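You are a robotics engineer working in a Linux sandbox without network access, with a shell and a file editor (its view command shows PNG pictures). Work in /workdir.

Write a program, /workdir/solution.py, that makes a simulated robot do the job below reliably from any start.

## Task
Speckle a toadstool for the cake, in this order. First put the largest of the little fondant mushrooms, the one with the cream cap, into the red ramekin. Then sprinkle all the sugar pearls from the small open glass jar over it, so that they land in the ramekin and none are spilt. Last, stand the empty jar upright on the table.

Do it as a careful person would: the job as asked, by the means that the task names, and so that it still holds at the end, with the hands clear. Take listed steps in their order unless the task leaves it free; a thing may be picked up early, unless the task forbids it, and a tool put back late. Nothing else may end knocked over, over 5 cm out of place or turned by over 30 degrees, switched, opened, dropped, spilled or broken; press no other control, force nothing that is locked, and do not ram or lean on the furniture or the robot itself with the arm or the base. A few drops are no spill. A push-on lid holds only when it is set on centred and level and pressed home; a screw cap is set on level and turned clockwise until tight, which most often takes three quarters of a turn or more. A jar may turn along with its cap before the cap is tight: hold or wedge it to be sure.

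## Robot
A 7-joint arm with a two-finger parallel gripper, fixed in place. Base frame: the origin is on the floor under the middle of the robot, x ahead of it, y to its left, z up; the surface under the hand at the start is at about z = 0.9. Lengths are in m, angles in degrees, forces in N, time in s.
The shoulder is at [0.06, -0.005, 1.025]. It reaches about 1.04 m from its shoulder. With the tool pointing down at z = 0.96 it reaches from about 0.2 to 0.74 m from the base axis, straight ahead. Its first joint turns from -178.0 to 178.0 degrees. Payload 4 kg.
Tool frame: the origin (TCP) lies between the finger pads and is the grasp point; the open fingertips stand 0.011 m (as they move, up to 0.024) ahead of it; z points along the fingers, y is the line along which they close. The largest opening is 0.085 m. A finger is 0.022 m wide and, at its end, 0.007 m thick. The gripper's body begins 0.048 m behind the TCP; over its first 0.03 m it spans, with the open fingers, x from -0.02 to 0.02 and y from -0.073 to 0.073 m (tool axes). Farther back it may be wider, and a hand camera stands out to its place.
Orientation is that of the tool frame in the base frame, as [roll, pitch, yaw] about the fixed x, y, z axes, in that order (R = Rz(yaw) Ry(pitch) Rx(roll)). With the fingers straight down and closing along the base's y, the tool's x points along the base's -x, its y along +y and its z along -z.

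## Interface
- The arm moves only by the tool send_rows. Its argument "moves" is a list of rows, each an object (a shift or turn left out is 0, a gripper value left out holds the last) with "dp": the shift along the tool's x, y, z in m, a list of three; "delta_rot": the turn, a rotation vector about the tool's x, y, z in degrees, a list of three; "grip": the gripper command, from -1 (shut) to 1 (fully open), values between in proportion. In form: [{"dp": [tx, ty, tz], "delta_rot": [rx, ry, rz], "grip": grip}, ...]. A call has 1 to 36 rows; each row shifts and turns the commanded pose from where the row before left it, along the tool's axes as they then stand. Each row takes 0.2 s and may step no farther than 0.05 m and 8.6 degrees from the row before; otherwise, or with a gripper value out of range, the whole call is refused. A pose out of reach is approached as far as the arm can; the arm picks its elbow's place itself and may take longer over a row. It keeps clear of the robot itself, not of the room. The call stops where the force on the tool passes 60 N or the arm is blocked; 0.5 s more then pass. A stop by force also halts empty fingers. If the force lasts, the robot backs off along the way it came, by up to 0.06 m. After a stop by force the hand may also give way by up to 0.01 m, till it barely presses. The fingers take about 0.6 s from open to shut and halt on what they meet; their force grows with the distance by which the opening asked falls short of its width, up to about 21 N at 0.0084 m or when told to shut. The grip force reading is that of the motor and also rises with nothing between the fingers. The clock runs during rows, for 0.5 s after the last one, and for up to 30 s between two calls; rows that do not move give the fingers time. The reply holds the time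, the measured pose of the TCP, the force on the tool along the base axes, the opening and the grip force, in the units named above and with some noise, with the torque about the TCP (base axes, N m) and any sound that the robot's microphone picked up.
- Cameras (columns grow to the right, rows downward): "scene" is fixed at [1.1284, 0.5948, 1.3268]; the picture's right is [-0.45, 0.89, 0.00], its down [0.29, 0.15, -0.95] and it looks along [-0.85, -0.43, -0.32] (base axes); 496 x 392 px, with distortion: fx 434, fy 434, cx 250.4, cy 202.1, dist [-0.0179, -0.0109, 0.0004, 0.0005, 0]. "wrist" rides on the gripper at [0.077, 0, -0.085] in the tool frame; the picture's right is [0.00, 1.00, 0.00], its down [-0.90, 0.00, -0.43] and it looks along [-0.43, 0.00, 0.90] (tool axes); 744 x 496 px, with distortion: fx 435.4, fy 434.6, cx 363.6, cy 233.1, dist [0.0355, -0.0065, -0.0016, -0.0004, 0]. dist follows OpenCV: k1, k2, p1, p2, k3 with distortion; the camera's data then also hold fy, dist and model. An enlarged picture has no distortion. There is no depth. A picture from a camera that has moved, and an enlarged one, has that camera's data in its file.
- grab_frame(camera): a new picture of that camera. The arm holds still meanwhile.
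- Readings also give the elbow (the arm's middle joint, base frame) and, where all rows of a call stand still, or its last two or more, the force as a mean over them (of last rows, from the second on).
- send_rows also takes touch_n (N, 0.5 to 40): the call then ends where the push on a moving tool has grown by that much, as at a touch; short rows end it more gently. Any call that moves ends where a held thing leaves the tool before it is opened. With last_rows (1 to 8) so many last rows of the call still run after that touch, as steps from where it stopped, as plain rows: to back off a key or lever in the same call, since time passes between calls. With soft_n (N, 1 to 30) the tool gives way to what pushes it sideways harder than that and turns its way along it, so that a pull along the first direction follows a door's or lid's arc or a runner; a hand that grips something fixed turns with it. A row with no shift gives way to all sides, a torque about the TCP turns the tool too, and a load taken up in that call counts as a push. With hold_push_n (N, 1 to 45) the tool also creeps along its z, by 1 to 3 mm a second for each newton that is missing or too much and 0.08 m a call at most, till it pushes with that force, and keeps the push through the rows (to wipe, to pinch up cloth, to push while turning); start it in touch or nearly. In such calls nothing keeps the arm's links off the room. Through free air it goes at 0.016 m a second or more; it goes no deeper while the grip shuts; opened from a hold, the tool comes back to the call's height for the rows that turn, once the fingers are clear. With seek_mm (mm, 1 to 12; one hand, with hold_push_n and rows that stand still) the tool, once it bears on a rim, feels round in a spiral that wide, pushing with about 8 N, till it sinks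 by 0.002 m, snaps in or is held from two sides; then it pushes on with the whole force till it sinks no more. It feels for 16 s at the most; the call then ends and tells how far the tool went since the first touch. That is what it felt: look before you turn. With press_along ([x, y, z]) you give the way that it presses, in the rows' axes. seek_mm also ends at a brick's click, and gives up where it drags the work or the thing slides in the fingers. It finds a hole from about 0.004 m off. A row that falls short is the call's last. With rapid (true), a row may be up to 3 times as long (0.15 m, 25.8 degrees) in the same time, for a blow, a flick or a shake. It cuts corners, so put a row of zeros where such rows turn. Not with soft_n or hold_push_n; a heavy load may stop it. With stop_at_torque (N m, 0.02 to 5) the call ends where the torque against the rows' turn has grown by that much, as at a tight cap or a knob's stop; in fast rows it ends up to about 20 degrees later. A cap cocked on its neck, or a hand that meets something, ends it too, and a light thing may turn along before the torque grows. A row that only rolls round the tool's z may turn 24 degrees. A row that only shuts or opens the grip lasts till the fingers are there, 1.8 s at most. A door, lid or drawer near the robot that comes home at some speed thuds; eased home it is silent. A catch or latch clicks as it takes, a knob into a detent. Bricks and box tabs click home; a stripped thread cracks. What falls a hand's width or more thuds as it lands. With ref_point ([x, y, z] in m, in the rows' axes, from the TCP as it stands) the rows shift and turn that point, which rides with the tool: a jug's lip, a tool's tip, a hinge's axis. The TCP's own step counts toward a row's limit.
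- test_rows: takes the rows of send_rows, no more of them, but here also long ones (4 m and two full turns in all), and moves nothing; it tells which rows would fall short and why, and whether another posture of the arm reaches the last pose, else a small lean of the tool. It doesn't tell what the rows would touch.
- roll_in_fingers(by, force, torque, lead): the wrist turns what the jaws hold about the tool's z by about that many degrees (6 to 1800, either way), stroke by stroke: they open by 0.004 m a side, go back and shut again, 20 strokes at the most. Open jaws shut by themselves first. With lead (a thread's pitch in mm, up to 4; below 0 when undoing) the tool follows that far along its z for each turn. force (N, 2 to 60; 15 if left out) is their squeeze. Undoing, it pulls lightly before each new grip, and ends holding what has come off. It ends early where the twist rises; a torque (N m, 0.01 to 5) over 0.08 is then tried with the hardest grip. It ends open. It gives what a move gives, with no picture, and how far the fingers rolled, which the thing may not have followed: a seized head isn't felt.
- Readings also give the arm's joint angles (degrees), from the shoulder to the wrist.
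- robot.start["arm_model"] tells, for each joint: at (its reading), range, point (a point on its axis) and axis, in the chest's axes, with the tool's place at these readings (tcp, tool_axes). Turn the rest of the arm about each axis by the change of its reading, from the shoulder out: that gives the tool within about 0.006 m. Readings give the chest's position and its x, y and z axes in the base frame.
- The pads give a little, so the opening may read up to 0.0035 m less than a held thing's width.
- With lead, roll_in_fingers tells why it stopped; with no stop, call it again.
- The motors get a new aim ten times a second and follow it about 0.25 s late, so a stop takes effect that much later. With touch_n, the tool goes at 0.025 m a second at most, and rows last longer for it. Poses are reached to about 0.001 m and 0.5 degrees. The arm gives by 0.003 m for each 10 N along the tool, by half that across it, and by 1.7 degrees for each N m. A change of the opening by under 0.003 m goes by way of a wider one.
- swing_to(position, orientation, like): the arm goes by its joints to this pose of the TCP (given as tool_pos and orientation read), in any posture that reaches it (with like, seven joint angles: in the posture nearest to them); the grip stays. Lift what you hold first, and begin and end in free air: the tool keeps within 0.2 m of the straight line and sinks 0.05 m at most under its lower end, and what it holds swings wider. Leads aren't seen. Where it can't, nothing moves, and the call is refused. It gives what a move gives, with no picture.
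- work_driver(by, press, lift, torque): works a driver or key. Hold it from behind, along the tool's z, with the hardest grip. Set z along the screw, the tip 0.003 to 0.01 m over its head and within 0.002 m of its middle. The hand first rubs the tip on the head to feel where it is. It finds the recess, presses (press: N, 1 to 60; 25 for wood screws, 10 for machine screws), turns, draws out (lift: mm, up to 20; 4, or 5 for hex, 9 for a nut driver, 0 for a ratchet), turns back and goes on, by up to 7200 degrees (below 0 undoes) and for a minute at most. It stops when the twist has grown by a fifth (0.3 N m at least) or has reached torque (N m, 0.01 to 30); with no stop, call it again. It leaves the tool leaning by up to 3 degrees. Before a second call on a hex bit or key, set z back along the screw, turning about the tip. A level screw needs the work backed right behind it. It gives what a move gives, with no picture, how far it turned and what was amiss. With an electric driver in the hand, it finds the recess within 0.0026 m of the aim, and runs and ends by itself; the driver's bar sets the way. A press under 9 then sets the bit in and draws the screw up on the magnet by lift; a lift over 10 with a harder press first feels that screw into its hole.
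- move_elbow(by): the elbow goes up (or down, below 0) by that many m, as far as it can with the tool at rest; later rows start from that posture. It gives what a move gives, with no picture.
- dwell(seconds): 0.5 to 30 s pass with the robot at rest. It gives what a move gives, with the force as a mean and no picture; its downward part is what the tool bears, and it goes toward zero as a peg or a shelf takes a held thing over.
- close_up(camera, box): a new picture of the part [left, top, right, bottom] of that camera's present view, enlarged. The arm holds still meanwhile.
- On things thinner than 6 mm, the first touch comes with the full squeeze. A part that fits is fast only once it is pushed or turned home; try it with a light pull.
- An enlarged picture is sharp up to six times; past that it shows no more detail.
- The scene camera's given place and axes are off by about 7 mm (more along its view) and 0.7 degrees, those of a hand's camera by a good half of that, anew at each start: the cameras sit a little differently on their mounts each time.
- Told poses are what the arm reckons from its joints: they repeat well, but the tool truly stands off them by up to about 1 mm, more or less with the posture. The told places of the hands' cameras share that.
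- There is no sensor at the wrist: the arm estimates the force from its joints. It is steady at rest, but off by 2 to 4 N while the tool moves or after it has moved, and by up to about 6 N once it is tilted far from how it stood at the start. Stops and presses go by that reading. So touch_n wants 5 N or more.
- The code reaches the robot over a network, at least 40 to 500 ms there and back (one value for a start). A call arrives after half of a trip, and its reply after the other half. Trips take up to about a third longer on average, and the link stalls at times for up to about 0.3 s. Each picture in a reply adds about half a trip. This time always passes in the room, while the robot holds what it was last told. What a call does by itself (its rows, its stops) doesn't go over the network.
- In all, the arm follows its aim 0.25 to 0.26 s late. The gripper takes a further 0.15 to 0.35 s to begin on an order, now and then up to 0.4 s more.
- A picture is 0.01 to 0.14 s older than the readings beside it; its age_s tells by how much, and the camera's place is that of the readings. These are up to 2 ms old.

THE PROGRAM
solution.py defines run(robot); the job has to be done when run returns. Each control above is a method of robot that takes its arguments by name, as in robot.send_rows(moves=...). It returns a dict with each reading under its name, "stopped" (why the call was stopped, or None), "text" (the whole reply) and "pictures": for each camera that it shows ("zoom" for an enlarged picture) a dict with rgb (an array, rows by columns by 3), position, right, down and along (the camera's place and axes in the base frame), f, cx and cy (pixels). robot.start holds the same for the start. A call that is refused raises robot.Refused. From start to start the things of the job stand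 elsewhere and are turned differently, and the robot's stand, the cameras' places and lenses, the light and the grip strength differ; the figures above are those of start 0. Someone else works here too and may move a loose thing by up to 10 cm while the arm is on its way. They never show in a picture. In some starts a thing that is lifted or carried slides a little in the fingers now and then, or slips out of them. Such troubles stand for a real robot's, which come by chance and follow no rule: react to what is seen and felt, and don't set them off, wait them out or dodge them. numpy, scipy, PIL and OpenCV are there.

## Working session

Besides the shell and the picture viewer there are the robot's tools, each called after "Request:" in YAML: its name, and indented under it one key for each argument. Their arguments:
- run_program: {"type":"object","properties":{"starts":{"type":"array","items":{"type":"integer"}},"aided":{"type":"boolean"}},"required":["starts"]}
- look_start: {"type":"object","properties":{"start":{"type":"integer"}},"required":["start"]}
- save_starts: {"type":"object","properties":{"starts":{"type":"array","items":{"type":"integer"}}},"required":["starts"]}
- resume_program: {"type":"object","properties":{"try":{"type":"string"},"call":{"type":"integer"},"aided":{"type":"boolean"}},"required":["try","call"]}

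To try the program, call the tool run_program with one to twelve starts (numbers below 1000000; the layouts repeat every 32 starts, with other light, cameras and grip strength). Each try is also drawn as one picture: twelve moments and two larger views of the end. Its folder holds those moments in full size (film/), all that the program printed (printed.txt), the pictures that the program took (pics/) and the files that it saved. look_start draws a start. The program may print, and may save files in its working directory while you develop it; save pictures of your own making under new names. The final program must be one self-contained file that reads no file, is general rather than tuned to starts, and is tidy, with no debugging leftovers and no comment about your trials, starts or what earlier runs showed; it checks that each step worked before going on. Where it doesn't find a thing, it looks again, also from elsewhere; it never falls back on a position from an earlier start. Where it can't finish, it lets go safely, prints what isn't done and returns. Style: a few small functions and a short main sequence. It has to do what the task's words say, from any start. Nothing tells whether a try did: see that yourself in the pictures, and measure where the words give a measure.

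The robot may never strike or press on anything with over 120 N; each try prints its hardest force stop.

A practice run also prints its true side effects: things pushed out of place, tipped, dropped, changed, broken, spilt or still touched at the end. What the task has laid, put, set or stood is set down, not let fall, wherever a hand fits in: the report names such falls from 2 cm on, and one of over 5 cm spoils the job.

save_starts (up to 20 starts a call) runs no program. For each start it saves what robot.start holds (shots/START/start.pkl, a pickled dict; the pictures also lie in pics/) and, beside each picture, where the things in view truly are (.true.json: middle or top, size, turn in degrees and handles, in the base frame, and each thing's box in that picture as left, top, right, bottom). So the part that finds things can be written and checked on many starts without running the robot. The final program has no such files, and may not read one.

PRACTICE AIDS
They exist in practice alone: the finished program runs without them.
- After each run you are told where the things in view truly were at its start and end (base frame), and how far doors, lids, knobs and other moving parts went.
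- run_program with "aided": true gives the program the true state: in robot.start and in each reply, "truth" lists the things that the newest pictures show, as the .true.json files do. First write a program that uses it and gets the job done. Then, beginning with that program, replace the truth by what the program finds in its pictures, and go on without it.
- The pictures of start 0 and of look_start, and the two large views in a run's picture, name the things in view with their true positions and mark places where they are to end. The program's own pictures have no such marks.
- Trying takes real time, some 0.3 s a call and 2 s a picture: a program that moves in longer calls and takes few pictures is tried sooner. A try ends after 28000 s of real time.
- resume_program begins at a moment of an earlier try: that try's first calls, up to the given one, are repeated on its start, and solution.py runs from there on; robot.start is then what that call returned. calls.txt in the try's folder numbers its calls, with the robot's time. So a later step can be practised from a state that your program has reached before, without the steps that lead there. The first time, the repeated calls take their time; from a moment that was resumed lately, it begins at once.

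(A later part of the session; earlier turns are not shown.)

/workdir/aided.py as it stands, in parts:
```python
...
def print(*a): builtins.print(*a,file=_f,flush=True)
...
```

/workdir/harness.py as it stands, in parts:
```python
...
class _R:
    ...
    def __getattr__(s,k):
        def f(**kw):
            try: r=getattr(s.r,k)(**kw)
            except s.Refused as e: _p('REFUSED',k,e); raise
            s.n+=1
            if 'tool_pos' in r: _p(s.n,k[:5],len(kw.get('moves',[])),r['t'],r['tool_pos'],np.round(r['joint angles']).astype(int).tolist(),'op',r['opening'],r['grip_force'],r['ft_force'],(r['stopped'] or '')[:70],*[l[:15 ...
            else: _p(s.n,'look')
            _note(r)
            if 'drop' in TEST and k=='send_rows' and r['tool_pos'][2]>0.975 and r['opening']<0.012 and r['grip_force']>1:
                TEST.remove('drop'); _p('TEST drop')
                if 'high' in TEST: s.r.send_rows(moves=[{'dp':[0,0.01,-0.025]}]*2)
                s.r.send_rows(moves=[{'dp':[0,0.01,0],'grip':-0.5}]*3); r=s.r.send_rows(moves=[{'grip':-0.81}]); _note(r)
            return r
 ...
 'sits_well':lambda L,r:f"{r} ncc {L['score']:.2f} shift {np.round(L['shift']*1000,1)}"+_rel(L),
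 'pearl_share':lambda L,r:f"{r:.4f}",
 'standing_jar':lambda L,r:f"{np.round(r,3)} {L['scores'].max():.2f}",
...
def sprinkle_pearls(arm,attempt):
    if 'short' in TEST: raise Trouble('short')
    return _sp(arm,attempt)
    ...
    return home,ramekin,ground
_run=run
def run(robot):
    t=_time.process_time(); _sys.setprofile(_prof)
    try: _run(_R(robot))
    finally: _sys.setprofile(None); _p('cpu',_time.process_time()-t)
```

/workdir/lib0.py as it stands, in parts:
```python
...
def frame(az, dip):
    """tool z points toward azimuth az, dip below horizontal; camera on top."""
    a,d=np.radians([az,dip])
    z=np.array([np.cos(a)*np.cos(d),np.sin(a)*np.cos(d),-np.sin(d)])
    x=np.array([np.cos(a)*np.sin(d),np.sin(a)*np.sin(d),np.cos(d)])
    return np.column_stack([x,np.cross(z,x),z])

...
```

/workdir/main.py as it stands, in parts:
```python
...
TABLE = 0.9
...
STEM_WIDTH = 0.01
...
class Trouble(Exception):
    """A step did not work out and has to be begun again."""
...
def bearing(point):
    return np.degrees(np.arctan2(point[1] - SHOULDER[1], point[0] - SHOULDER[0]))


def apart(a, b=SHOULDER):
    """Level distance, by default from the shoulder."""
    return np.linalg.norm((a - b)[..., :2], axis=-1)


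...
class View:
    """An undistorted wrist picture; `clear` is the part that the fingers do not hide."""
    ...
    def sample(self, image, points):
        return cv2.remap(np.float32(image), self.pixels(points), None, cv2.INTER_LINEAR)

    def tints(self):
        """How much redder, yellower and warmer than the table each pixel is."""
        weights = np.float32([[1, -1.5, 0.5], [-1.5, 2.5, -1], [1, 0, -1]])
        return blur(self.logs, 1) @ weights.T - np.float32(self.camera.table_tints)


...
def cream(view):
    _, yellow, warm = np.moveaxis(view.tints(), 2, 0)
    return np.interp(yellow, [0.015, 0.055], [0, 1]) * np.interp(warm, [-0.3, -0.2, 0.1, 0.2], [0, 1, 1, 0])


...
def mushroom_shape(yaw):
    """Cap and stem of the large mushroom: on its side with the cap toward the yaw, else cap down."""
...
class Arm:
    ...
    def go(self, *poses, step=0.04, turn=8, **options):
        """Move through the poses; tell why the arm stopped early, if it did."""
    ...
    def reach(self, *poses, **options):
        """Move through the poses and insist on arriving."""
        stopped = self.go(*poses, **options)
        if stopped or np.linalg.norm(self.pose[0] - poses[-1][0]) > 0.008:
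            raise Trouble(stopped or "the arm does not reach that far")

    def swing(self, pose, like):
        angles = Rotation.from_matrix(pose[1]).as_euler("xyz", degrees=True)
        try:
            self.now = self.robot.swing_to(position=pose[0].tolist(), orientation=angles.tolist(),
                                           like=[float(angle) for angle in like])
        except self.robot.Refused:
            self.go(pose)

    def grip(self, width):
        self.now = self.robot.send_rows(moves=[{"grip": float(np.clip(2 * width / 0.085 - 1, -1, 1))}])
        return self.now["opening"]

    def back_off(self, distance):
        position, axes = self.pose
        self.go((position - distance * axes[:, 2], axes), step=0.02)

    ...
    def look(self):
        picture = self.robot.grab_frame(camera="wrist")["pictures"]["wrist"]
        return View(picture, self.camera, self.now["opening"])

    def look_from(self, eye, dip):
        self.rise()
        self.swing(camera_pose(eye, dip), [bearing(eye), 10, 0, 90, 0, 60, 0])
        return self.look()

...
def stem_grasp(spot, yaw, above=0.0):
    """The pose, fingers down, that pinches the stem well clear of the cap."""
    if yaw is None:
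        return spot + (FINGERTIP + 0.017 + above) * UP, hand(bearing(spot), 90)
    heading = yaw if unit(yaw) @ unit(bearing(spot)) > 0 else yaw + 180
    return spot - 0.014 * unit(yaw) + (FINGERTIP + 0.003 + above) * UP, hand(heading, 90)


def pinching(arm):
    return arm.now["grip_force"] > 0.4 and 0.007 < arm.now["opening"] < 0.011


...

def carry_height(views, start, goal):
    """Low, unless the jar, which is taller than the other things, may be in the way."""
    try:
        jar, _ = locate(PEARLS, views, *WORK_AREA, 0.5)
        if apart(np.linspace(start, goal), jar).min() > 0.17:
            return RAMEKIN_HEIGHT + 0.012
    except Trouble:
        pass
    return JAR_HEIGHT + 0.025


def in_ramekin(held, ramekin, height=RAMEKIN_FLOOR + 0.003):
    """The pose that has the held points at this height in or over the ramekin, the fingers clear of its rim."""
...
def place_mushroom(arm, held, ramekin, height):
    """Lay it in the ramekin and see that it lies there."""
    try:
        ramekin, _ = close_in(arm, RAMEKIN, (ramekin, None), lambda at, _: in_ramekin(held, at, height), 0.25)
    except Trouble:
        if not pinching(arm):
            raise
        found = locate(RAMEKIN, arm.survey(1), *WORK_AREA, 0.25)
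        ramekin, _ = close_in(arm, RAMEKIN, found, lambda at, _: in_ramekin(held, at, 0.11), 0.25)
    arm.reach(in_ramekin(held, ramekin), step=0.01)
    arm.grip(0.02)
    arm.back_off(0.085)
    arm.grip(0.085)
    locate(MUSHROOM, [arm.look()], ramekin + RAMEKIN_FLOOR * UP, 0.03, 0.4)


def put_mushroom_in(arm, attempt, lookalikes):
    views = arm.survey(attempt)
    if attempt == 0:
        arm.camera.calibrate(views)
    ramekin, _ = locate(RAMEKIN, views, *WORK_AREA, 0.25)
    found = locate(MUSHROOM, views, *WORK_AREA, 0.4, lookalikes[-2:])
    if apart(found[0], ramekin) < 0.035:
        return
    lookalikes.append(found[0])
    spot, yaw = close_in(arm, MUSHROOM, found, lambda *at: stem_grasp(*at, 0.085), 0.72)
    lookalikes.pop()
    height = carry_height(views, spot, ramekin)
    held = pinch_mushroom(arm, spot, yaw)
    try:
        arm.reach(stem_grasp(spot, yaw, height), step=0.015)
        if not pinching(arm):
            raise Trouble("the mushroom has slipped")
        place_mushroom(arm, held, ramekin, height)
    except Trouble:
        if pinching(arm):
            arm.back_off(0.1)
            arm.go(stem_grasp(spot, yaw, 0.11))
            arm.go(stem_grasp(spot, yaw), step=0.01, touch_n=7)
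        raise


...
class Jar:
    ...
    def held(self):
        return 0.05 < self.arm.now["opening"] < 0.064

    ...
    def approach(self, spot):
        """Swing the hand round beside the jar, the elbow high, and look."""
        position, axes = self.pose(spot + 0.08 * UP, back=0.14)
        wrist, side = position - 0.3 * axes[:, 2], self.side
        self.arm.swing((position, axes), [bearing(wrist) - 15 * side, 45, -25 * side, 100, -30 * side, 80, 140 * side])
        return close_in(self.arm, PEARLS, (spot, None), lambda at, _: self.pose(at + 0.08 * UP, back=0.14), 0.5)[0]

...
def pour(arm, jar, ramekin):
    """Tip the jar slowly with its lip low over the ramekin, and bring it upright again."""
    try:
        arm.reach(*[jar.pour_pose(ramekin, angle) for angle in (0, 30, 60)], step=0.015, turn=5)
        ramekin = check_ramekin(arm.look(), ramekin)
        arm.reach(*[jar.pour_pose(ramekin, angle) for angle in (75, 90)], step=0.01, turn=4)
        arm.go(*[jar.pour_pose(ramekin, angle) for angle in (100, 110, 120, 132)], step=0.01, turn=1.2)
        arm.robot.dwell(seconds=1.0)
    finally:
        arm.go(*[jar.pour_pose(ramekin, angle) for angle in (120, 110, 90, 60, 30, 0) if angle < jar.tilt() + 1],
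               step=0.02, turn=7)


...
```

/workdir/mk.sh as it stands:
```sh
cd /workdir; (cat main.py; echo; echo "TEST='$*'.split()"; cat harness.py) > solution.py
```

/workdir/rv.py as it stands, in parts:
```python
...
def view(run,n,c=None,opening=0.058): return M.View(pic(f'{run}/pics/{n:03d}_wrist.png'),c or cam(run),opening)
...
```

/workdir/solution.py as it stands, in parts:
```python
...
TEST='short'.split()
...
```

```bash
cd /workdir && cat > lift.sh <<'EOS'
(sed '/^def run(robot)/,$d' main.py; cat <<EOF
import pickle
def run(robot):
    arm=Arm(robot); rng=np.random.default_rng(1)
    def show(): return f"{arm.now['opening']*1e4:.0f}/{arm.now['grip_force']:.1f}"
    def true():
        r=robot.grab_frame(camera='wrist'); v=View(r['pictures']['wrist'],arm.camera,arm.now['opening'])
        return [t for t in r['truth'] if t['name']=='fondant mushroom' and t['size'][0]>=0.033][0],v
    arm.grip(0); print('strength',show()); arm.grip(0.085)
    arm.look_from(np.array([0.5,0.02,1.28]),90); t,v=true()
    arm.camera.table_tints+=np.median(v.tints()[v.clear][::20],axis=0)
    home=np.r_[t['centre'][:2],TABLE]; out=[]
    for i in range($1):
        spot=np.r_[t['centre'][:2],TABLE]+np.r_[rng.normal(0,.0006,2),0]; yaw=t['yaw']+180+rng.normal(0,3)
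        if t['tilt']>30: print('tilted'); break
        arm.grip(0.026); arm.go(stem_grasp(spot,yaw,0.085)); arm.go(stem_grasp(spot,yaw,0.025),step=0.02); arm.go(stem_grasp(spot,yaw),step=0.005,touch_n=7)
        for n,w in enumerate($2):
            arm.grip(w+0.004); arm.grip(w)
            if arm.now['grip_force']>$3 and arm.now['opening']<0.011: break
        s=show(); p,R=arm.pose; held=(np.vstack(mushroom_shape(yaw))+spot-p)@R
        arm.go(stem_grasp(spot,yaw,0.058),step=0.015); arm.go(stem_grasp(spot+[0,.12,0],yaw+20,0.058),step=0.03); arm.go(stem_grasp(home,30,0.058),step=0.03)
        s2=show(); t,v=true(); ok=t['centre'][2]>0.95; p,R=arm.pose
        c=v.sample(cream(v),(held@R.T+p)[None,:420]).mean()
        print(f"{w*1e4:.0f}:{s}>{s2[3:]}"+('' if ok else 'LOST')+f"c{c:.2f}"[:-1],end=' ')
        if ok: arm.go(stem_grasp(home,30,0.001),step=0.01)
        arm.grip(0.026); arm.back_off(0.06); t,v=true()
        if i<2: p,R=arm.pose; print(f"(empty {v.sample(cream(v),(held@R.T+p)[None,:420]).mean():.2f})",end=' ')
        if apart(np.array(t['centre']),home)>0.015: print('gone'); break
EOF
) > solution.py
EOS
sh lift.sh 22 "np.linspace(0.0094,0.0074,31)" 2.0
```

```text
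(no output)
```

Request:
run_program:
  starts: [1029,24,26]
  aided: true

```text
start 1029: the program ran to its end; ended at 1498 s after 995 calls; force stops 0; side effects: none; picture: runs/045_start1029/film.png
truly, at the start (base frame, m): fondant mushroom middle [0.506, -0.044, 0.913], turned -150.0 degrees; ramekin middle [0.605, 0.324, 0.923], turned -135.0 degrees; open jar of sugar pearls middle [0.32, -0.069, 0.942], turned 93.0 degrees; work table top [0.509, 0.325, 0.9], turned 135.0 degrees; ganache lump middle [0.347, 0.054, 0.921], turned -173.0 degrees; chocolatey teaspoon middle [0.395, 0.044, 0.924], turned 119.0 degrees; fine paintbrush middle [0.49, -0.092, 0.904], turned -170.0 degrees; paint plate middle [0.341, 0.124, 0.91], turned 135.0 degrees; fondant mushroom middle [0.545, -0.057, 0.907], turned 155.0 degrees; fondant mushroom middle [0.56, -0.024, 0.908], turned -39.0 degrees; white chocolate button middle [0.556, 0.0, 0.904], turned 135.0 degrees; phone side button middle [0.466, -0.209, 0.905], slid to -0.0 (shut 0.0, open 0.001); blue plunger middle [0.607, -0.064, 0.931], slid to -0.0 (shut 0.0, open 0.005); white chocolate button middle [0.571, -0.003, 0.904], turned 135.0 degrees; white chocolate chunk middle [0.181, 0.038, 0.906], turned 147.0 degrees; white chocolate button middle [0.581, 0.026, 0.904], turned 135.0 degrees
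truly, at the end (base frame, m): fondant mushroom middle [0.507, -0.043, 0.913], turned -147.0 degrees; ramekin middle [0.605, 0.324, 0.923], turned -135.0 degrees; open jar of sugar pearls middle [0.32, -0.069, 0.942], turned 93.0 degrees; work table top [0.509, 0.325, 0.9], turned 135.0 degrees; fine paintbrush middle [0.49, -0.092, 0.904], turned -170.0 degrees; fondant mushroom middle [0.545, -0.057, 0.907], turned 155.0 degrees; fondant mushroom middle [0.56, -0.024, 0.908], turned -39.0 degrees; white chocolate button middle [0.556, 0.0, 0.904], turned 135.0 degrees; white chocolate button middle [0.571, -0.003, 0.904], turned 135.0 degrees; blue plunger middle [0.607, -0.064, 0.931], slid to -0.0 (shut 0.0, open 0.005); white chocolate button middle [0.588, -0.005, 0.904], turned 135.0 degrees; fondant mushroom middle [0.592, -0.116, 0.91], turned -21.0 degrees; flower plunger mould middle [0.607, -0.064, 0.913], turned 135.0 degrees; white chocolate button middle [0.602, -0.015, 0.904], turned 135.0 degrees; white chocolate button middle [0.581, 0.026, 0.904], turned 135.0 degrees; chocolatey teaspoon middle [0.395, 0.044, 0.924], turned 119.0 degrees
truly, parts that move: phone side button slides from 0 (shut) to 1 (open) mm: -0 at the start, -0 to -0 on the way, -0 at the end; blue plunger slides from 0 (shut) to 5 (open) mm: -0 at the start, -0 to -0 on the way, -0 at the end
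strength 0/33.9
86:92/3.1>0.1LOSTc0.0 (empty 0.01) 87:92/2.7>2.3c0.7 (empty 0.05) 85:92/2.4>2.6c0.7 93:96/3.1>2.3c0.7 85:83/21.4>17.9c0.6 79:89/5.4>4.5c0.7 84:89/3.8>3.1c0.6 82:106/2.5>0.5c0.6 87:83/2.1>2.0c0.6 83:83/2.6>3.5c0.7 86:89/2.2>2.3c0.7 84:83/2.6>2.4c0.7 79:83/3.6>4.1c0.6 83:83/2.3>2.2c0.7 81:83/3.6>3.6c0.6 83:83/2.2>2.8c0.7 83:83/2.8>2.4c0.7 83:83/2.4>2.7c0.7 83:83/4.6>4.1c0.7 78:83/3.0>3.1c0.7 79:83/2.7>0.1LOSTc0.0 87:83/3.0>2.5c0.6

start 24: the program ran to its end; ended at 1072 s after 803 calls; force stops 0; side effects: none; picture: runs/045_start24/film.png
truly, at the start (base frame, m): fondant mushroom middle [0.471, -0.009, 0.913], turned -150.0 degrees; ramekin middle [0.472, 0.275, 0.923], turned 167.0 degrees; open jar of sugar pearls middle [0.295, -0.023, 0.942], turned 125.0 degrees; work table top [0.474, 0.361, 0.9], turned 135.0 degrees; chocolatey teaspoon middle [0.36, 0.079, 0.924], turned 119.0 degrees; ganache lump middle [0.312, 0.089, 0.921], turned -173.0 degrees; fine paintbrush middle [0.455, -0.057, 0.904], turned -170.0 degrees; paint plate middle [0.306, 0.159, 0.91], turned 135.0 degrees; fondant mushroom middle [0.525, 0.012, 0.908], turned -39.0 degrees; fondant mushroom middle [0.509, -0.021, 0.907], turned 155.0 degrees; white chocolate button middle [0.521, 0.035, 0.904], turned 135.0 degrees; blue plunger middle [0.571, -0.028, 0.931], slid to -0.0 (shut 0.0, open 0.005); white chocolate button middle [0.536, 0.032, 0.904], turned 135.0 degrees; white chocolate button middle [0.546, 0.061, 0.904], turned 135.0 degrees; white chocolate button middle [0.553, 0.03, 0.904], turned 135.0 degrees; white chocolate button middle [0.564, -0.001, 0.904], turned 135.0 degrees
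truly, at the end (base frame, m): fondant mushroom middle [0.472, -0.009, 0.913], turned -147.0 degrees; ramekin middle [0.472, 0.275, 0.923], turned 167.0 degrees; open jar of sugar pearls middle [0.295, -0.023, 0.942], turned 125.0 degrees; fine paintbrush middle [0.455, -0.057, 0.904], turned -170.0 degrees; fondant mushroom middle [0.509, -0.021, 0.907], turned 155.0 degrees; fondant mushroom middle [0.525, 0.012, 0.908], turned -39.0 degrees; white chocolate button middle [0.521, 0.035, 0.904], turned 135.0 degrees; white chocolate button middle [0.536, 0.032, 0.904], turned 135.0 degrees; blue plunger middle [0.571, -0.028, 0.931], slid to -0.0 (shut 0.0, open 0.005); white chocolate button middle [0.553, 0.03, 0.904], turned 135.0 degrees; white chocolate button middle [0.564, -0.001, 0.904], turned 135.0 degrees; fondant mushroom middle [0.557, -0.081, 0.91], turned -21.0 degrees; flower plunger mould middle [0.571, -0.028, 0.913], turned 135.0 degrees; white chocolate button middle [0.567, 0.02, 0.904], turned 135.0 degrees; white chocolate button middle [0.546, 0.061, 0.904], turned 135.0 degrees; chocolatey teaspoon middle [0.36, 0.079, 0.924], turned 119.0 degrees
truly, parts that move: blue plunger slides from 0 (shut) to 5 (open) mm: -0 at the start, -0 to -0 on the way, -0 at the end
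strength 0/19.8
88:94/2.5>2.5c0.7 (empty 0.04) 85:94/2.2>1.6c0.7 (empty 0.03) 87:94/2.3>1.2c0.7 85:94/2.6>1.9c0.7 87:94/2.1>1.9c0.7 83:94/2.2>2.0c0.7 86:94/2.4>2.1c0.7 93:94/2.1>1.9c0.7 84:94/2.2>2.2c0.7 86:94/2.6>2.5c0.7 87:94/2.3>2.2c0.7 84:94/2.2>2.0c0.7 86:94/2.4>2.1c0.7 90:97/2.3>1.9c0.7 92:97/2.3>1.6c0.7 85:94/2.7>2.3c0.7 85:94/2.3>2.1c0.7 87:94/2.2>1.9c0.7 86:94/2.7>2.0c0.7 88:94/2.1>2.2c0.7 85:94/2.4>2.0c0.7 85:94/2.2>1.9c0.7

start 26: the program ran to its end; ended at 840 s after 644 calls; force stops 0; side effects: none; picture: runs/045_start26/film.png
truly, at the start (base frame, m): fondant mushroom middle [0.542, -0.009, 0.913], turned -150.0 degrees; ramekin middle [0.651, 0.279, 0.923], turned -142.0 degrees; open jar of sugar pearls middle [0.528, 0.112, 0.942], turned -53.0 degrees; work table top [0.544, 0.361, 0.9], turned 135.0 degrees; unpainted meringue drop middle [0.225, 0.268, 0.912], turned 143.0 degrees; wide paintbrush middle [0.249, 0.247, 0.909], turned 63.0 degrees; unpainted meringue drop middle [0.257, 0.313, 0.909], turned 147.0 degrees; unpainted meringue drop middle [0.189, 0.297, 0.91], turned 137.0 degrees; unpainted meringue drop middle [0.276, 0.269, 0.909], turned 146.0 degrees; meringue stem middle [0.242, 0.321, 0.906], turned 139.0 degrees; pink painted meringue drop middle [0.182, 0.269, 0.912], turned 131.0 degrees; unpainted meringue drop middle [0.26, 0.228, 0.91], turned 131.0 degrees; unpainted meringue drop middle [0.244, 0.369, 0.912], turned 123.0 degrees; unpainted meringue drop middle [0.185, 0.328, 0.908], turned 130.0 degrees; unpainted meringue drop middle [0.278, 0.358, 0.908], turned 129.0 degrees; meringue stem middle [0.173, 0.24, 0.909], turned 141.0 degrees
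truly, at the end (base frame, m): fondant mushroom middle [0.543, -0.007, 0.913], turned -147.0 degrees; ramekin middle [0.651, 0.279, 0.923], turned -142.0 degrees; open jar of sugar pearls middle [0.525, 0.157, 0.942], turned -50.0 degrees; fine paintbrush middle [0.526, -0.057, 0.904], turned -170.0 degrees; fondant mushroom middle [0.58, -0.021, 0.907], turned 155.0 degrees; fondant mushroom middle [0.595, 0.012, 0.908], turned -39.0 degrees; white chocolate button middle [0.591, 0.035, 0.904], turned 135.0 degrees; white chocolate button middle [0.606, 0.032, 0.904], turned 135.0 degrees; blue plunger middle [0.642, -0.028, 0.931], slid to -0.0 (shut 0.0, open 0.005); white chocolate button middle [0.623, 0.03, 0.904], turned 135.0 degrees; white chocolate button middle [0.634, -0.001, 0.904], turned 135.0 degrees; fondant mushroom middle [0.628, -0.081, 0.91], turned -21.0 degrees; flower plunger mould middle [0.642, -0.028, 0.913], turned 135.0 degrees; white chocolate button middle [0.638, 0.02, 0.904], turned 135.0 degrees; white chocolate button middle [0.617, 0.061, 0.904], turned 135.0 degrees; chocolatey teaspoon middle [0.431, 0.079, 0.924], turned 119.0 degrees
truly, parts that move: blue plunger slides from 0 (shut) to 5 (open) mm: -0 at the start, -0 to -0 on the way, -0 at the end
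strength 0/32.8
87:91/2.7>0.1LOSTc0.0 (empty 0.02) 91:91/3.1>4.5c0.8 (empty 0.08) 90:91/2.2>2.1c0.8 89:96/2.1>1.7c0.7 85:91/3.6>3.0c0.7 94:91/3.0>1.9c0.7 89:91/3.3>3.0c0.7 87:91/2.1>1.5c0.7 87:91/4.6>4.4c0.7 87:91/2.9>0.0LOSTc0.1 89:96/4.7>2.8c0.7 87:91/2.5>2.4c0.7 88:96/2.4>1.6c0.7 89:91/3.2>3.7c0.7 93:91/2.9>2.6c0.7 87:91/2.7>2.5c0.7 93:91/2.6>1.1c0.7 90:91/2.2>1.7c0.7 89:91/3.5>3.3c0.7 86:91/3.3>0.0LOSTc0.0 90:96/4.2>3.5c0.7 89:91/3.7>2.7c0.7
```

```bash
cd /workdir && python3 - <<'EOF'
s=open('lift.sh').read()
s=s.replace("""            if arm.now['grip_force']>$3 and arm.now['opening']<0.011: break
""","""            if arm.now['grip_force']>$3 and arm.now['opening']<0.011:
                arm.now=robot.dwell(seconds=1.5)
                if arm.now['grip_force']>$3 and arm.now['opening']<0.011: break
                print('x',end='')
""").replace("""f"{w*1e4:.0f}:{s}>{s2[3:]}"+('' if ok else 'LOST')+f"c{c:.2f}"[:-1]""","""f"{n}:{s}>{s2[3:]}"+('' if ok else 'LOST')""").replace("if i<2:","if i<0:").replace("[0,.12,0]","[0,-.12,0]")
open('lift.sh','w').write(s)
EOF
sh lift.sh 28 "0.0092-0.0016*np.linspace(0,1,32)**3" 1.4
```

```text
(no output)
```

Request:
run_program:
  starts: [1029,26,19]
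  aided: true

```text
start 1029: the program ran to its end; ended at 2026 s after 1277 calls; force stops 0; side effects: none; picture: runs/046_start1029/film.png
truly, at the start (base frame, m): fondant mushroom middle [0.506, -0.044, 0.913], turned -150.0 degrees; ramekin middle [0.605, 0.324, 0.923], turned -135.0 degrees; open jar of sugar pearls middle [0.32, -0.069, 0.942], turned 93.0 degrees; work table top [0.509, 0.325, 0.9], turned 135.0 degrees; ganache lump middle [0.347, 0.054, 0.921], turned -173.0 degrees; chocolatey teaspoon middle [0.395, 0.044, 0.924], turned 119.0 degrees; fine paintbrush middle [0.49, -0.092, 0.904], turned -170.0 degrees; paint plate middle [0.341, 0.124, 0.91], turned 135.0 degrees; fondant mushroom middle [0.545, -0.057, 0.907], turned 155.0 degrees; fondant mushroom middle [0.56, -0.024, 0.908], turned -39.0 degrees; white chocolate button middle [0.556, 0.0, 0.904], turned 135.0 degrees; phone side button middle [0.466, -0.209, 0.905], slid to -0.0 (shut 0.0, open 0.001); blue plunger middle [0.607, -0.064, 0.931], slid to -0.0 (shut 0.0, open 0.005); white chocolate button middle [0.571, -0.003, 0.904], turned 135.0 degrees; white chocolate chunk middle [0.181, 0.038, 0.906], turned 147.0 degrees; white chocolate button middle [0.581, 0.026, 0.904], turned 135.0 degrees
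truly, at the end (base frame, m): fondant mushroom middle [0.507, -0.043, 0.913], turned -148.0 degrees; ramekin middle [0.605, 0.324, 0.923], turned -135.0 degrees; open jar of sugar pearls middle [0.32, -0.069, 0.942], turned 93.0 degrees; work table top [0.509, 0.325, 0.9], turned 135.0 degrees; fine paintbrush middle [0.49, -0.092, 0.904], turned -170.0 degrees; fondant mushroom middle [0.545, -0.057, 0.907], turned 155.0 degrees; fondant mushroom middle [0.56, -0.024, 0.908], turned -39.0 degrees; white chocolate button middle [0.556, 0.0, 0.904], turned 135.0 degrees; white chocolate button middle [0.571, -0.003, 0.904], turned 135.0 degrees; blue plunger middle [0.607, -0.064, 0.931], slid to -0.0 (shut 0.0, open 0.005); white chocolate button middle [0.588, -0.005, 0.904], turned 135.0 degrees; fondant mushroom middle [0.592, -0.116, 0.91], turned -21.0 degrees; flower plunger mould middle [0.607, -0.064, 0.913], turned 135.0 degrees; white chocolate button middle [0.602, -0.015, 0.904], turned 135.0 degrees; white chocolate button middle [0.581, 0.026, 0.904], turned 135.0 degrees; chocolatey teaspoon middle [0.395, 0.044, 0.924], turned 119.0 degrees
truly, parts that move: phone side button slides from 0 (shut) to 1 (open) mm: -0 at the start, -0 to -0 on the way, -0 at the end; blue plunger slides from 0 (shut) to 5 (open) mm: -0 at the start, -0 to -0 on the way, -0 at the end
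strength 0/33.9
23:92/3.1>2.8 16:92/3.0>3.5 2:92/3.3>2.9 21:92/2.0>1.5 15:92/2.8>2.9 1:92/2.9>2.7 x23:92/3.0>2.5 xx24:92/2.9>3.3 16:92/1.7>1.2 12:92/2.9>2.9 17:92/4.4>3.9 20:92/1.7>1.6 x17:92/1.9>1.3 21:92/2.0>1.8 15:92/1.8>1.6 11:92/1.5>1.4 13:92/3.2>3.3 1:92/2.2>2.0 11:92/1.6>1.7 x24:92/3.2>2.7 10:92/2.5>1.9 11:92/2.4>2.8 9:92/2.4>2.2 17:92/3.8>3.7 x12:92/3.6>3.6 x20:92/2.0>1.6 16:92/2.3>1.7 x24:92/3.0>3.0

start 26: the program ran to its end; ended at 1444 s after 1055 calls; force stops 0; side effects: none; picture: runs/046_start26/film.png
truly, at the start (base frame, m): fondant mushroom middle [0.542, -0.009, 0.913], turned -150.0 degrees; ramekin middle [0.651, 0.279, 0.923], turned -142.0 degrees; open jar of sugar pearls middle [0.528, 0.112, 0.942], turned -53.0 degrees; work table top [0.544, 0.361, 0.9], turned 135.0 degrees; unpainted meringue drop middle [0.225, 0.268, 0.912], turned 143.0 degrees; wide paintbrush middle [0.249, 0.247, 0.909], turned 63.0 degrees; unpainted meringue drop middle [0.257, 0.313, 0.909], turned 147.0 degrees; unpainted meringue drop middle [0.189, 0.297, 0.91], turned 137.0 degrees; unpainted meringue drop middle [0.276, 0.269, 0.909], turned 146.0 degrees; meringue stem middle [0.242, 0.321, 0.906], turned 139.0 degrees; pink painted meringue drop middle [0.182, 0.269, 0.912], turned 131.0 degrees; unpainted meringue drop middle [0.26, 0.228, 0.91], turned 131.0 degrees; unpainted meringue drop middle [0.244, 0.369, 0.912], turned 123.0 degrees; unpainted meringue drop middle [0.185, 0.328, 0.908], turned 130.0 degrees; unpainted meringue drop middle [0.278, 0.358, 0.908], turned 129.0 degrees; meringue stem middle [0.173, 0.24, 0.909], turned 141.0 degrees
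truly, at the end (base frame, m): fondant mushroom middle [0.543, -0.008, 0.913], turned -147.0 degrees; ramekin middle [0.651, 0.279, 0.923], turned -142.0 degrees; open jar of sugar pearls middle [0.528, 0.112, 0.942], turned -53.0 degrees; fine paintbrush middle [0.526, -0.057, 0.904], turned -170.0 degrees; fondant mushroom middle [0.58, -0.021, 0.907], turned 155.0 degrees; fondant mushroom middle [0.595, 0.012, 0.908], turned -39.0 degrees; white chocolate button middle [0.591, 0.035, 0.904], turned 135.0 degrees; white chocolate button middle [0.606, 0.032, 0.904], turned 135.0 degrees; blue plunger middle [0.642, -0.028, 0.931], slid to -0.0 (shut 0.0, open 0.005); white chocolate button middle [0.624, 0.031, 0.904], turned 135.0 degrees; white chocolate button middle [0.634, -0.001, 0.904], turned 135.0 degrees; fondant mushroom middle [0.628, -0.081, 0.91], turned -21.0 degrees; flower plunger mould middle [0.642, -0.028, 0.913], turned 135.0 degrees; white chocolate button middle [0.638, 0.02, 0.904], turned 135.0 degrees; white chocolate button middle [0.617, 0.061, 0.904], turned 135.0 degrees; chocolatey teaspoon middle [0.431, 0.079, 0.924], turned 119.0 degrees
truly, parts that move: blue plunger slides from 0 (shut) to 5 (open) mm: -0 at the start, -0 to -0 on the way, -0 at the end; phone side button slides from 0 (shut) to 1 (open) mm: -0 at the start, -0 to -0 on the way, -0 at the end
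strength 0/32.8
9:91/1.8>1.9 16:91/3.7>3.5 17:91/3.4>3.7 1:91/2.8>2.9 4:91/3.1>2.8 0:91/3.5>3.1 x5:91/2.1>2.2 14:91/1.8>2.1 xx25:91/2.8>2.9 17:91/2.9>2.7 11:91/3.4>3.7 2:91/1.8>2.5 19:91/2.5>2.2 0:91/3.1>2.9 17:91/2.0>2.5 22:91/3.3>3.0 21:91/3.0>3.3 x19:91/1.7>1.6 15:91/1.5>0.9 16:91/1.9>2.1 x19:91/1.7>2.1 0:91/3.5>3.1 20:91/2.4>1.5 1:91/1.9>1.5 x3:91/2.0>1.2 15:91/1.8>1.4 2:91/2.2>1.6 2:91/2.8>2.9

start 19: the program ran to its end; ended at 1947 s after 1218 calls; force stops 0; side effects: none; picture: runs/046_start19/film.png
truly, at the start (base frame, m): fondant mushroom middle [0.542, 0.062, 0.913], turned -150.0 degrees; ramekin middle [0.576, 0.342, 0.923], turned 78.0 degrees; open jar of sugar pearls middle [0.346, 0.016, 0.942], turned -21.0 degrees; work table top [0.544, 0.431, 0.9], turned 135.0 degrees; unpainted meringue drop middle [0.26, 0.298, 0.91], turned 131.0 degrees; wide paintbrush middle [0.249, 0.318, 0.909], turned 63.0 degrees; unpainted meringue drop middle [0.276, 0.34, 0.909], turned 146.0 degrees; unpainted meringue drop middle [0.225, 0.339, 0.912], turned 143.0 degrees; paint plate middle [0.376, 0.23, 0.91], turned 135.0 degrees; ganache lump middle [0.382, 0.16, 0.921], turned -173.0 degrees; meringue stem middle [0.173, 0.311, 0.909], turned 141.0 degrees; pink painted meringue drop middle [0.182, 0.339, 0.912], turned 131.0 degrees; white chocolate chunk middle [0.216, 0.144, 0.906], turned 147.0 degrees; unpainted meringue drop middle [0.257, 0.384, 0.909], turned 147.0 degrees; chocolatey teaspoon middle [0.431, 0.15, 0.924], turned 119.0 degrees; unpainted meringue drop middle [0.189, 0.368, 0.91], turned 137.0 degrees
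truly, at the end (base frame, m): fondant mushroom middle [0.543, 0.062, 0.913], turned -148.0 degrees; ramekin middle [0.576, 0.342, 0.923], turned 78.0 degrees; open jar of sugar pearls middle [0.346, 0.016, 0.942], turned -21.0 degrees; work table top [0.544, 0.431, 0.9], turned 135.0 degrees; fine paintbrush middle [0.526, 0.014, 0.904], turned -170.0 degrees; fondant mushroom middle [0.58, 0.049, 0.907], turned 155.0 degrees; fondant mushroom middle [0.595, 0.083, 0.908], turned -39.0 degrees; white chocolate button middle [0.591, 0.106, 0.904], turned 135.0 degrees; white chocolate button middle [0.606, 0.103, 0.904], turned 135.0 degrees; blue plunger middle [0.642, 0.042, 0.931], slid to -0.0 (shut 0.0, open 0.005); white chocolate button middle [0.623, 0.101, 0.904], turned 135.0 degrees; white chocolate button middle [0.634, 0.07, 0.904], turned 135.0 degrees; fondant mushroom middle [0.628, -0.01, 0.91], turned -21.0 degrees; flower plunger mould middle [0.642, 0.042, 0.913], turned 135.0 degrees; white chocolate button middle [0.638, 0.091, 0.904], turned 135.0 degrees; white chocolate button middle [0.617, 0.132, 0.904], turned 135.0 degrees
truly, parts that move: phone side button slides from 0 (shut) to 1 (open) mm: -0 at the start, -0 to -0 on the way, -0 at the end; blue plunger slides from 0 (shut) to 5 (open) mm: -0 at the start, -0 to -0 on the way, -0 at the end
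strength 0/16.6
x22:92/1.6>1.5 21:92/1.6>1.1 9:92/1.8>1.9 18:92/1.5>1.5 xx21:92/2.1>1.5 7:92/2.4>1.8 x21:92/2.0>1.3 0:92/1.6>1.9 x23:92/1.9>2.1 16:92/1.6>1.7 0:92/2.0>2.2 0:92/1.5>1.6 16:92/2.3>1.8 x21:92/1.5>1.6 xx23:92/2.4>1.9 xx19:92/1.9>1.8 0:92/1.9>2.4 x24:92/1.6>2.4 xxx23:92/1.5>1.5 xx21:92/1.5>1.5 0:92/1.6>1.5 0:92/1.5>1.6 16:92/1.8>1.7 21:92/2.0>1.7 11:92/2.5>2.6 x15:92/2.0>2.3 0:92/2.2>1.8 20:92/2.0>2.3
```

```bash
cd /workdir && python3 - <<'EOF'
s=open('main.py').read()
old=s[s.index("def pinching(arm):"):s.index("def carry_height(")]
new='''def pinching(arm, least=1.4):
    return arm.now["grip_force"] > least and 0.007 < arm.now["opening"] < 0.011


def pinch_mushroom(arm, spot, yaw):
    """Fondant is easily crushed, so close a hair narrower each time until a light grip lasts.

    Gives the mushroom's points in the tool frame.
    """
    arm.grip(0.026)
    arm.reach(stem_grasp(spot, yaw, 0.025), step=0.02)
    arm.reach(stem_grasp(spot, yaw), step=0.005, touch_n=7)
    for width in STEM_WIDTH * (0.92 - 0.16 * np.linspace(0, 1, 32) ** 3):
        arm.grip(width + 0.004)
        arm.grip(width)
        if pinching(arm):
            arm.wait(1.5)
        if pinching(arm):
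            position, axes = arm.pose
            return (np.vstack(mushroom_shape(yaw)) + spot - position) @ axes
    raise Trouble("the mushroom is not in the fingers")


def holding(arm, held):
    """Whether the mushroom is felt between the fingers or, as the grip is light, at least seen there."""
    if pinching(arm, 0.6):
        return True
    view, (position, axes) = arm.look(), arm.pose
    return arm.now["opening"] < 0.011 and view.sample(cream(view), position + held[None] @ axes.T).mean() > 0.3


def check_hold(arm, held):
    if not holding(arm, held):
        raise Trouble("the mushroom has slipped")


'''
s=s.replace(old,new)
def rep(a,b):
    global s
    assert s.count(a)==1,a
    s=s.replace(a,b)
rep("""        if not pinching(arm):
            raise
        found = locate""","""        check_hold(arm, held)
        found = locate""")
rep("""    arm.reach(in_ramekin(held, ramekin), step=0.01)
""","""    check_hold(arm, held)
    arm.reach(in_ramekin(held, ramekin), step=0.01)
""")
rep("""        if not pinching(arm):
            raise Trouble("the mushroom has slipped")
        place""","""        check_hold(arm, held)
        place""")
rep("""        if pinching(arm):
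            arm.back_off(0.1)""","""        if holding(arm, held):
            arm.back_off(0.1)""")
rep("""        return self.now["opening"]

""","""
    def wait(self, seconds):
        self.now = self.robot.dwell(seconds=seconds)

""")
rep("arm.robot.dwell(seconds=1.0)","arm.wait(1.0)")
rep("""        self.arm.swing((position, axes), [bearing(wrist) - 15 * side, 45, -25 * side, 100, -30 * side, 80, 140 * side])
""","""        posture = [bearing(wrist) - 15 * side, 45, -25 * side, 100, -30 * side, 80, 140 * side]
        self.arm.swing((position, axes), posture)
""")
open('main.py','w').write(s)
h=open('harness.py').read()
h=h.replace(" 'pearl_share':"," 'holding':lambda L,r:f\"{r}\"+(f\" seen {L['view'].sample(cream(L['view']),L['position']+L['held'][None]@L['axes'].T).mean():.2f}\" if 'view' in L else ''),\n 'pearl_share':")
h=h.replace("_run=run\n","""_pi=pinching
def pinching(arm,least=1.4): return _pi(arm,least) and not ('numb' in TEST and least<1)
_run=run
""").replace("r['grip_force']>1:","r['grip_force']>0.5:").replace("if 'short' in TEST: raise Trouble('short')","if 'short' in TEST: raise KeyError")
h=h.replace("    finally: _sys.setprofile(None)","    except KeyError: pass\n    finally: _sys.setprofile(None)")
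open('harness.py','w').write(h)
EOF
grep -n "\.grip(" main.py | grep -v "^\S* *\(self\.\)\?arm\.grip"; awk 'length>118{print FILENAME": "FNR": "length}' main.py; python3 -m pyflakes main.py; sh mk.sh short numb drop
```

```text
python3.13: No module named pyflakes
```

Request:
run_program:
  starts: [1025,24,3]
  aided: true

```text
start 1025: the program ran to its end; ended at 201 s after 150 calls; force stops 0; side effects: none; picture: runs/047_start1025/film.png
truly, at the start (base frame, m): fondant mushroom middle [0.577, 0.027, 0.913], turned -150.0 degrees; ramekin middle [0.681, 0.269, 0.923], turned -39.0 degrees; open jar of sugar pearls middle [0.361, -0.003, 0.942], turned 23.0 degrees; work table top [0.58, 0.396, 0.9], turned 135.0 degrees; unpainted meringue drop middle [0.261, 0.304, 0.912], turned 143.0 degrees; wide paintbrush middle [0.284, 0.283, 0.909], turned 63.0 degrees; pink painted meringue drop middle [0.217, 0.304, 0.912], turned 131.0 degrees; unpainted meringue drop middle [0.295, 0.263, 0.91], turned 131.0 degrees; meringue stem middle [0.209, 0.276, 0.909], turned 141.0 degrees; unpainted meringue drop middle [0.224, 0.333, 0.91], turned 137.0 degrees; unpainted meringue drop middle [0.311, 0.305, 0.909], turned 146.0 degrees; yellow painted meringue drop middle [0.171, 0.305, 0.915], turned 138.0 degrees; unpainted meringue drop middle [0.293, 0.348, 0.909], turned 147.0 degrees; meringue stem middle [0.277, 0.356, 0.906], turned 139.0 degrees; unpainted meringue drop middle [0.22, 0.363, 0.908], turned 130.0 degrees; meringue stem middle [0.16, 0.344, 0.909], turned 129.0 degrees
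truly, at the end (base frame, m): fondant mushroom middle [0.684, 0.266, 0.921], turned -154.0 degrees; ramekin middle [0.681, 0.269, 0.923], turned -39.0 degrees; open jar of sugar pearls middle [0.361, -0.003, 0.942], turned 23.0 degrees; work table top [0.58, 0.396, 0.9], turned 135.0 degrees; cling film scrap middle [0.709, 0.132, 0.903], its own corners [[0.751, 0.147, 0.906], [0.674, 0.161, 0.901], [0.669, 0.114, 0.907], [0.742, 0.101, 0.907]], 92% lying open; white chocolate button middle [0.652, 0.096, 0.904], turned 135.0 degrees; white chocolate button middle [0.627, 0.071, 0.904], turned 135.0 degrees; white chocolate button middle [0.642, 0.068, 0.904], turned 135.0 degrees; white chocolate button middle [0.659, 0.066, 0.904], turned 135.0 degrees; white chocolate button middle [0.673, 0.055, 0.904], turned 135.0 degrees; fondant mushroom middle [0.631, 0.047, 0.908], turned -39.0 degrees; white chocolate button middle [0.67, 0.034, 0.904], turned 135.0 degrees; chocolatey teaspoon middle [0.466, 0.115, 0.924], turned 119.0 degrees; blue plunger middle [0.677, 0.007, 0.931], slid to -0.0 (shut 0.0, open 0.005); fondant mushroom middle [0.615, 0.014, 0.907], turned 155.0 degrees; baking paper sheet middle [0.776, 0.044, 0.9], its own corners [[1.026, 0.063, 0.9], [0.796, 0.293, 0.904], [0.527, 0.025, 0.9], [0.757, -0.206, 0.9]], 100% lying open
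truly, parts that move: phone side button slides from 0 (shut) to 1 (open) mm: -0 at the start, -0 to -0 on the way, -0 at the end; blue plunger slides from 0 (shut) to 5 (open) mm: -0 at the start, -0 to -0 on the way, -0 at the end
Attempt 1: the arm does not reach that far

start 24: the program ran to its end; ended at 253 s after 170 calls; force stops 0; side effects: none; picture: runs/047_start24/film.png
truly, at the start (base frame, m): fondant mushroom middle [0.471, -0.009, 0.913], turned -150.0 degrees; ramekin middle [0.472, 0.275, 0.923], turned 167.0 degrees; open jar of sugar pearls middle [0.295, -0.023, 0.942], turned 125.0 degrees; work table top [0.474, 0.361, 0.9], turned 135.0 degrees; chocolatey teaspoon middle [0.36, 0.079, 0.924], turned 119.0 degrees; ganache lump middle [0.312, 0.089, 0.921], turned -173.0 degrees; fine paintbrush middle [0.455, -0.057, 0.904], turned -170.0 degrees; paint plate middle [0.306, 0.159, 0.91], turned 135.0 degrees; fondant mushroom middle [0.525, 0.012, 0.908], turned -39.0 degrees; fondant mushroom middle [0.509, -0.021, 0.907], turned 155.0 degrees; white chocolate button middle [0.521, 0.035, 0.904], turned 135.0 degrees; blue plunger middle [0.571, -0.028, 0.931], slid to -0.0 (shut 0.0, open 0.005); white chocolate button middle [0.536, 0.032, 0.904], turned 135.0 degrees; white chocolate button middle [0.546, 0.061, 0.904], turned 135.0 degrees; white chocolate button middle [0.553, 0.03, 0.904], turned 135.0 degrees; white chocolate button middle [0.564, -0.001, 0.904], turned 135.0 degrees
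truly, at the end (base frame, m): fondant mushroom middle [0.472, 0.271, 0.921], turned -144.0 degrees; ramekin middle [0.472, 0.275, 0.923], turned 167.0 degrees; open jar of sugar pearls middle [0.295, -0.023, 0.942], turned 125.0 degrees; work table top [0.474, 0.361, 0.9], turned 135.0 degrees; unpainted meringue drop middle [0.347, 0.397, 0.909], turned 144.0 degrees; unpainted meringue drop middle [0.309, 0.363, 0.909], turned 144.0 degrees; paint plate middle [0.306, 0.159, 0.91], turned 135.0 degrees; chocolatey teaspoon middle [0.36, 0.079, 0.924], turned 119.0 degrees; unpainted meringue mushroom cap middle [0.344, 0.438, 0.91], turned 133.0 degrees; unpainted meringue mushroom cap middle [0.262, 0.334, 0.91], turned 137.0 degrees; unpainted meringue mushroom cap middle [0.303, 0.414, 0.911], turned 139.0 degrees; meringue stem middle [0.276, 0.381, 0.908], turned 137.0 degrees; cling film scrap middle [0.603, 0.096, 0.903], its own corners [[0.645, 0.112, 0.906], [0.568, 0.126, 0.901], [0.563, 0.078, 0.907], [0.636, 0.066, 0.907]], 92% lying open; white chocolate button middle [0.546, 0.061, 0.904], turned 135.0 degrees; ganache lump middle [0.312, 0.089, 0.921], turned -173.0 degrees; white chocolate button middle [0.521, 0.035, 0.904], turned 135.0 degrees
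truly, parts that move: blue plunger slides from 0 (shut) to 5 (open) mm: -0 at the start, -0 to -0 on the way, -0 at the end; phone side button slides from 0 (shut) to 1 (open) mm: -0 at the start, -0 to -0 on the way, -0 at the end
Attempt 1: the arm does not reach that far

start 3: the program ran to its end; ended at 266 s after 149 calls; force stops 0; side effects: none; picture: runs/047_start3/film.png
truly, at the start (base frame, m): fondant mushroom middle [0.506, 0.027, 0.913], turned -150.0 degrees; ramekin middle [0.697, 0.389, 0.923], turned -40.0 degrees; open jar of sugar pearls middle [0.269, 0.033, 0.942], turned -151.0 degrees; work table top [0.509, 0.396, 0.9], turned 135.0 degrees; wide paintbrush middle [0.214, 0.283, 0.909], turned 63.0 degrees; unpainted meringue drop middle [0.241, 0.305, 0.909], turned 146.0 degrees; unpainted meringue drop middle [0.224, 0.263, 0.91], turned 131.0 degrees; unpainted meringue drop middle [0.19, 0.304, 0.912], turned 143.0 degrees; unpainted meringue drop middle [0.222, 0.348, 0.909], turned 147.0 degrees; meringue stem middle [0.206, 0.356, 0.906], turned 139.0 degrees; unpainted meringue mushroom cap middle [0.297, 0.37, 0.91], turned 137.0 degrees; pink painted meringue drop middle [0.146, 0.304, 0.912], turned 131.0 degrees; unpainted meringue drop middle [0.153, 0.333, 0.91], turned 137.0 degrees; meringue stem middle [0.138, 0.276, 0.909], turned 141.0 degrees; unpainted meringue drop middle [0.243, 0.394, 0.908], turned 129.0 degrees; unpainted meringue drop middle [0.209, 0.404, 0.912], turned 123.0 degrees
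truly, at the end (base frame, m): fondant mushroom middle [0.701, 0.385, 0.921], turned -134.0 degrees; ramekin middle [0.697, 0.389, 0.923], turned -40.0 degrees; open jar of sugar pearls middle [0.269, 0.033, 0.942], turned -151.0 degrees; work table top [0.509, 0.396, 0.9], turned 135.0 degrees; cling film scrap middle [0.638, 0.132, 0.903], its own corners [[0.68, 0.147, 0.906], [0.603, 0.161, 0.901], [0.598, 0.114, 0.907], [0.671, 0.101, 0.907]], 92% lying open; white chocolate button middle [0.581, 0.096, 0.904], turned 135.0 degrees; white chocolate button middle [0.588, 0.066, 0.904], turned 135.0 degrees; white chocolate button middle [0.571, 0.068, 0.904], turned 135.0 degrees; white chocolate button middle [0.556, 0.071, 0.904], turned 135.0 degrees; white chocolate button middle [0.602, 0.055, 0.904], turned 135.0 degrees; baking paper sheet middle [0.706, 0.044, 0.9], its own corners [[0.955, 0.063, 0.9], [0.725, 0.293, 0.904], [0.456, 0.025, 0.9], [0.687, -0.206, 0.9]], 100% lying open; fondant mushroom middle [0.56, 0.047, 0.908], turned -39.0 degrees; white chocolate button middle [0.599, 0.034, 0.904], turned 135.0 degrees; blue plunger middle [0.607, 0.007, 0.931], slid to -0.0 (shut 0.0, open 0.005); chocolatey teaspoon middle [0.395, 0.115, 0.924], turned 119.0 degrees; flower plunger mould middle [0.607, 0.007, 0.913], turned 135.0 degrees
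truly, parts that move: phone side button slides from 0 (shut) to 1 (open) mm: -0 at the start, -0 to -0 on the way, -0 at the end; blue plunger slides from 0 (shut) to 5 (open) mm: -0 at the start, -0 to -0 on the way, -0 at the end
Attempt 1: the arm does not reach that far
```

```bash
cd /workdir && for d in runs/047_*; do echo $d; grep -E "holding|TRUE M|TEST|mushroom n" $d/trace.txt | cut -c1-75 | sed 's/  */ /g' | uniq | awk '!/TRUE/ || !s[$5 $7]++' | tr '\n' ';'; echo; done | cut -c1-1200; grep -l "yaw None" runs/*/trace.txt | xargs grep -c "mushroom n.*yaw None" | grep -v ":0" | tr '\n' ' '
```

```text
runs/047_start1025
 TRUE M [0.577, 0.027, 0.913] -150.0 8; > locate the mushroom n12 score 0.72 [0.577 0.027 0.9 ] yaw 27 err [0. 0; > locate the mushroom n1 score 0.91 [0.5765 0.027 0.9 ] yaw 27 err [-0; TRUE M [0.577, 0.027, 0.971] -150.0 7;TEST drop; TRUE M [0.575, 0.012, 0.913] -153.0 7; > holding False seen 0.13; > locate the mushroom n17 score 0.72 [0.5755 0.0115 0.9 ] yaw 27 err [ ; > locate the mushroom n1 score 0.91 [0.575 0.0115 0.9 ] yaw 24 err [ 0; TRUE M [0.576, 0.012, 0.972] -154.0 7; > holding True seen 0.83; TRUE M [0.676, 0.26, 0.975] -154.0 8; > holding True seen 0.83; TRUE M [0.683, 0.266, 0.926] -154.0 8; TRUE M [0.684, 0.266, 0.921] -154.0 8; > locate the mushroom n1 score 0.53 [0.6825 0.2665 0.908 ] yaw 21 err [-1;
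runs/047_start24
 TRUE M [0.471, -0.009, 0.913] -150.0 8; > locate the mushroom n12 score 0.68 [ 0.4725 -0.0085 0.9 ] yaw 33 err; > locate the mushroom n1 score 0.88 [ 0.4715 -0.0095 0.9 ] yaw 27 err ; TRUE M [0.472, -0.01, 0.913] -150.0 7; TRUE M [0.472, -0.009, 0.971] -150.0 8;TEST drop; > holding False seen 0.12; > locate the mushroom n17 score 0.71 [ 0.473 -0.0215 0.9 ] yaw 24 err; > locate the mushroom n1 score 0.90 [ 0.4715 -0.0215 0.9 ] yaw 24 err ; > holding True seen 0.83; TRUE M [0.473, 0.272, 0.972] -143.0 8; TRUE M [0.474, 0.272, 0.973] -143.0 8; > holding True seen 0.86; TRUE M [0.473, 0.271, 0.924] -143.0 8; TRUE M [0.472, 0.271, 0.921] -144.0 8; > locate the mushroom n1 score 0.48 [0.472 0.269 0.908] yaw 33 err [ 0. -;
runs/047_start3
 TRUE M [0.506, 0.027, 0.913] -150.0 8; > locate the mushroom n12 score 0.68 [0.5075 0.028 0.9 ] yaw 30 err [1; > locate the mushroom n1 score 0.88 [0.5065 0.027 0.9 ] yaw 27 err [0.; TRUE M [0.507, 0.026, 0.97] -152.0 7;TEST drop; TRUE M [0.51, 0.009, 0.913] -156.0 37; > holding False seen 0.14; > locate the mushroom n17 score 0.71 [0.511 0.011 0.9 ] yaw 9 err [1. 2.; > locate the mushroom n1 score 0.88 [0.5095 0.0105 0.9 ] yaw 9 err [-0.; TRUE M [0.511, 0.008, 0.913] -156.0 39; TRUE M [0.511, 0.009, 0.971] -157.0 37; TRUE M [0.511, 0.009, 0.97] -158.0 37; > holding True seen 0.79; TRUE M [0.688, 0.376, 0.976] -134.0 37; > holding True seen 0.85; TRUE M [0.7, 0.385, 0.928] -134.0 37; TRUE M [0.701, 0.385, 0.921] -134.0 37; > locate the mushroom n1 score 0.51 [0.7005 0.386 0.908 ] yaw 33 err [-0;
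runs/022_start10/trace.txt:1 runs/022_start9/trace.txt:1 
```

```bash
cd /workdir && cp main.py solution.py && python3 -c "import solution" && md5sum solution.py && grep -nE "truth|open\(|imwrite|TEST" solution.py; wc -l solution.py
```

```text
aeec6d838278039e9db4f4f315f42277  solution.py
774 solution.py
```

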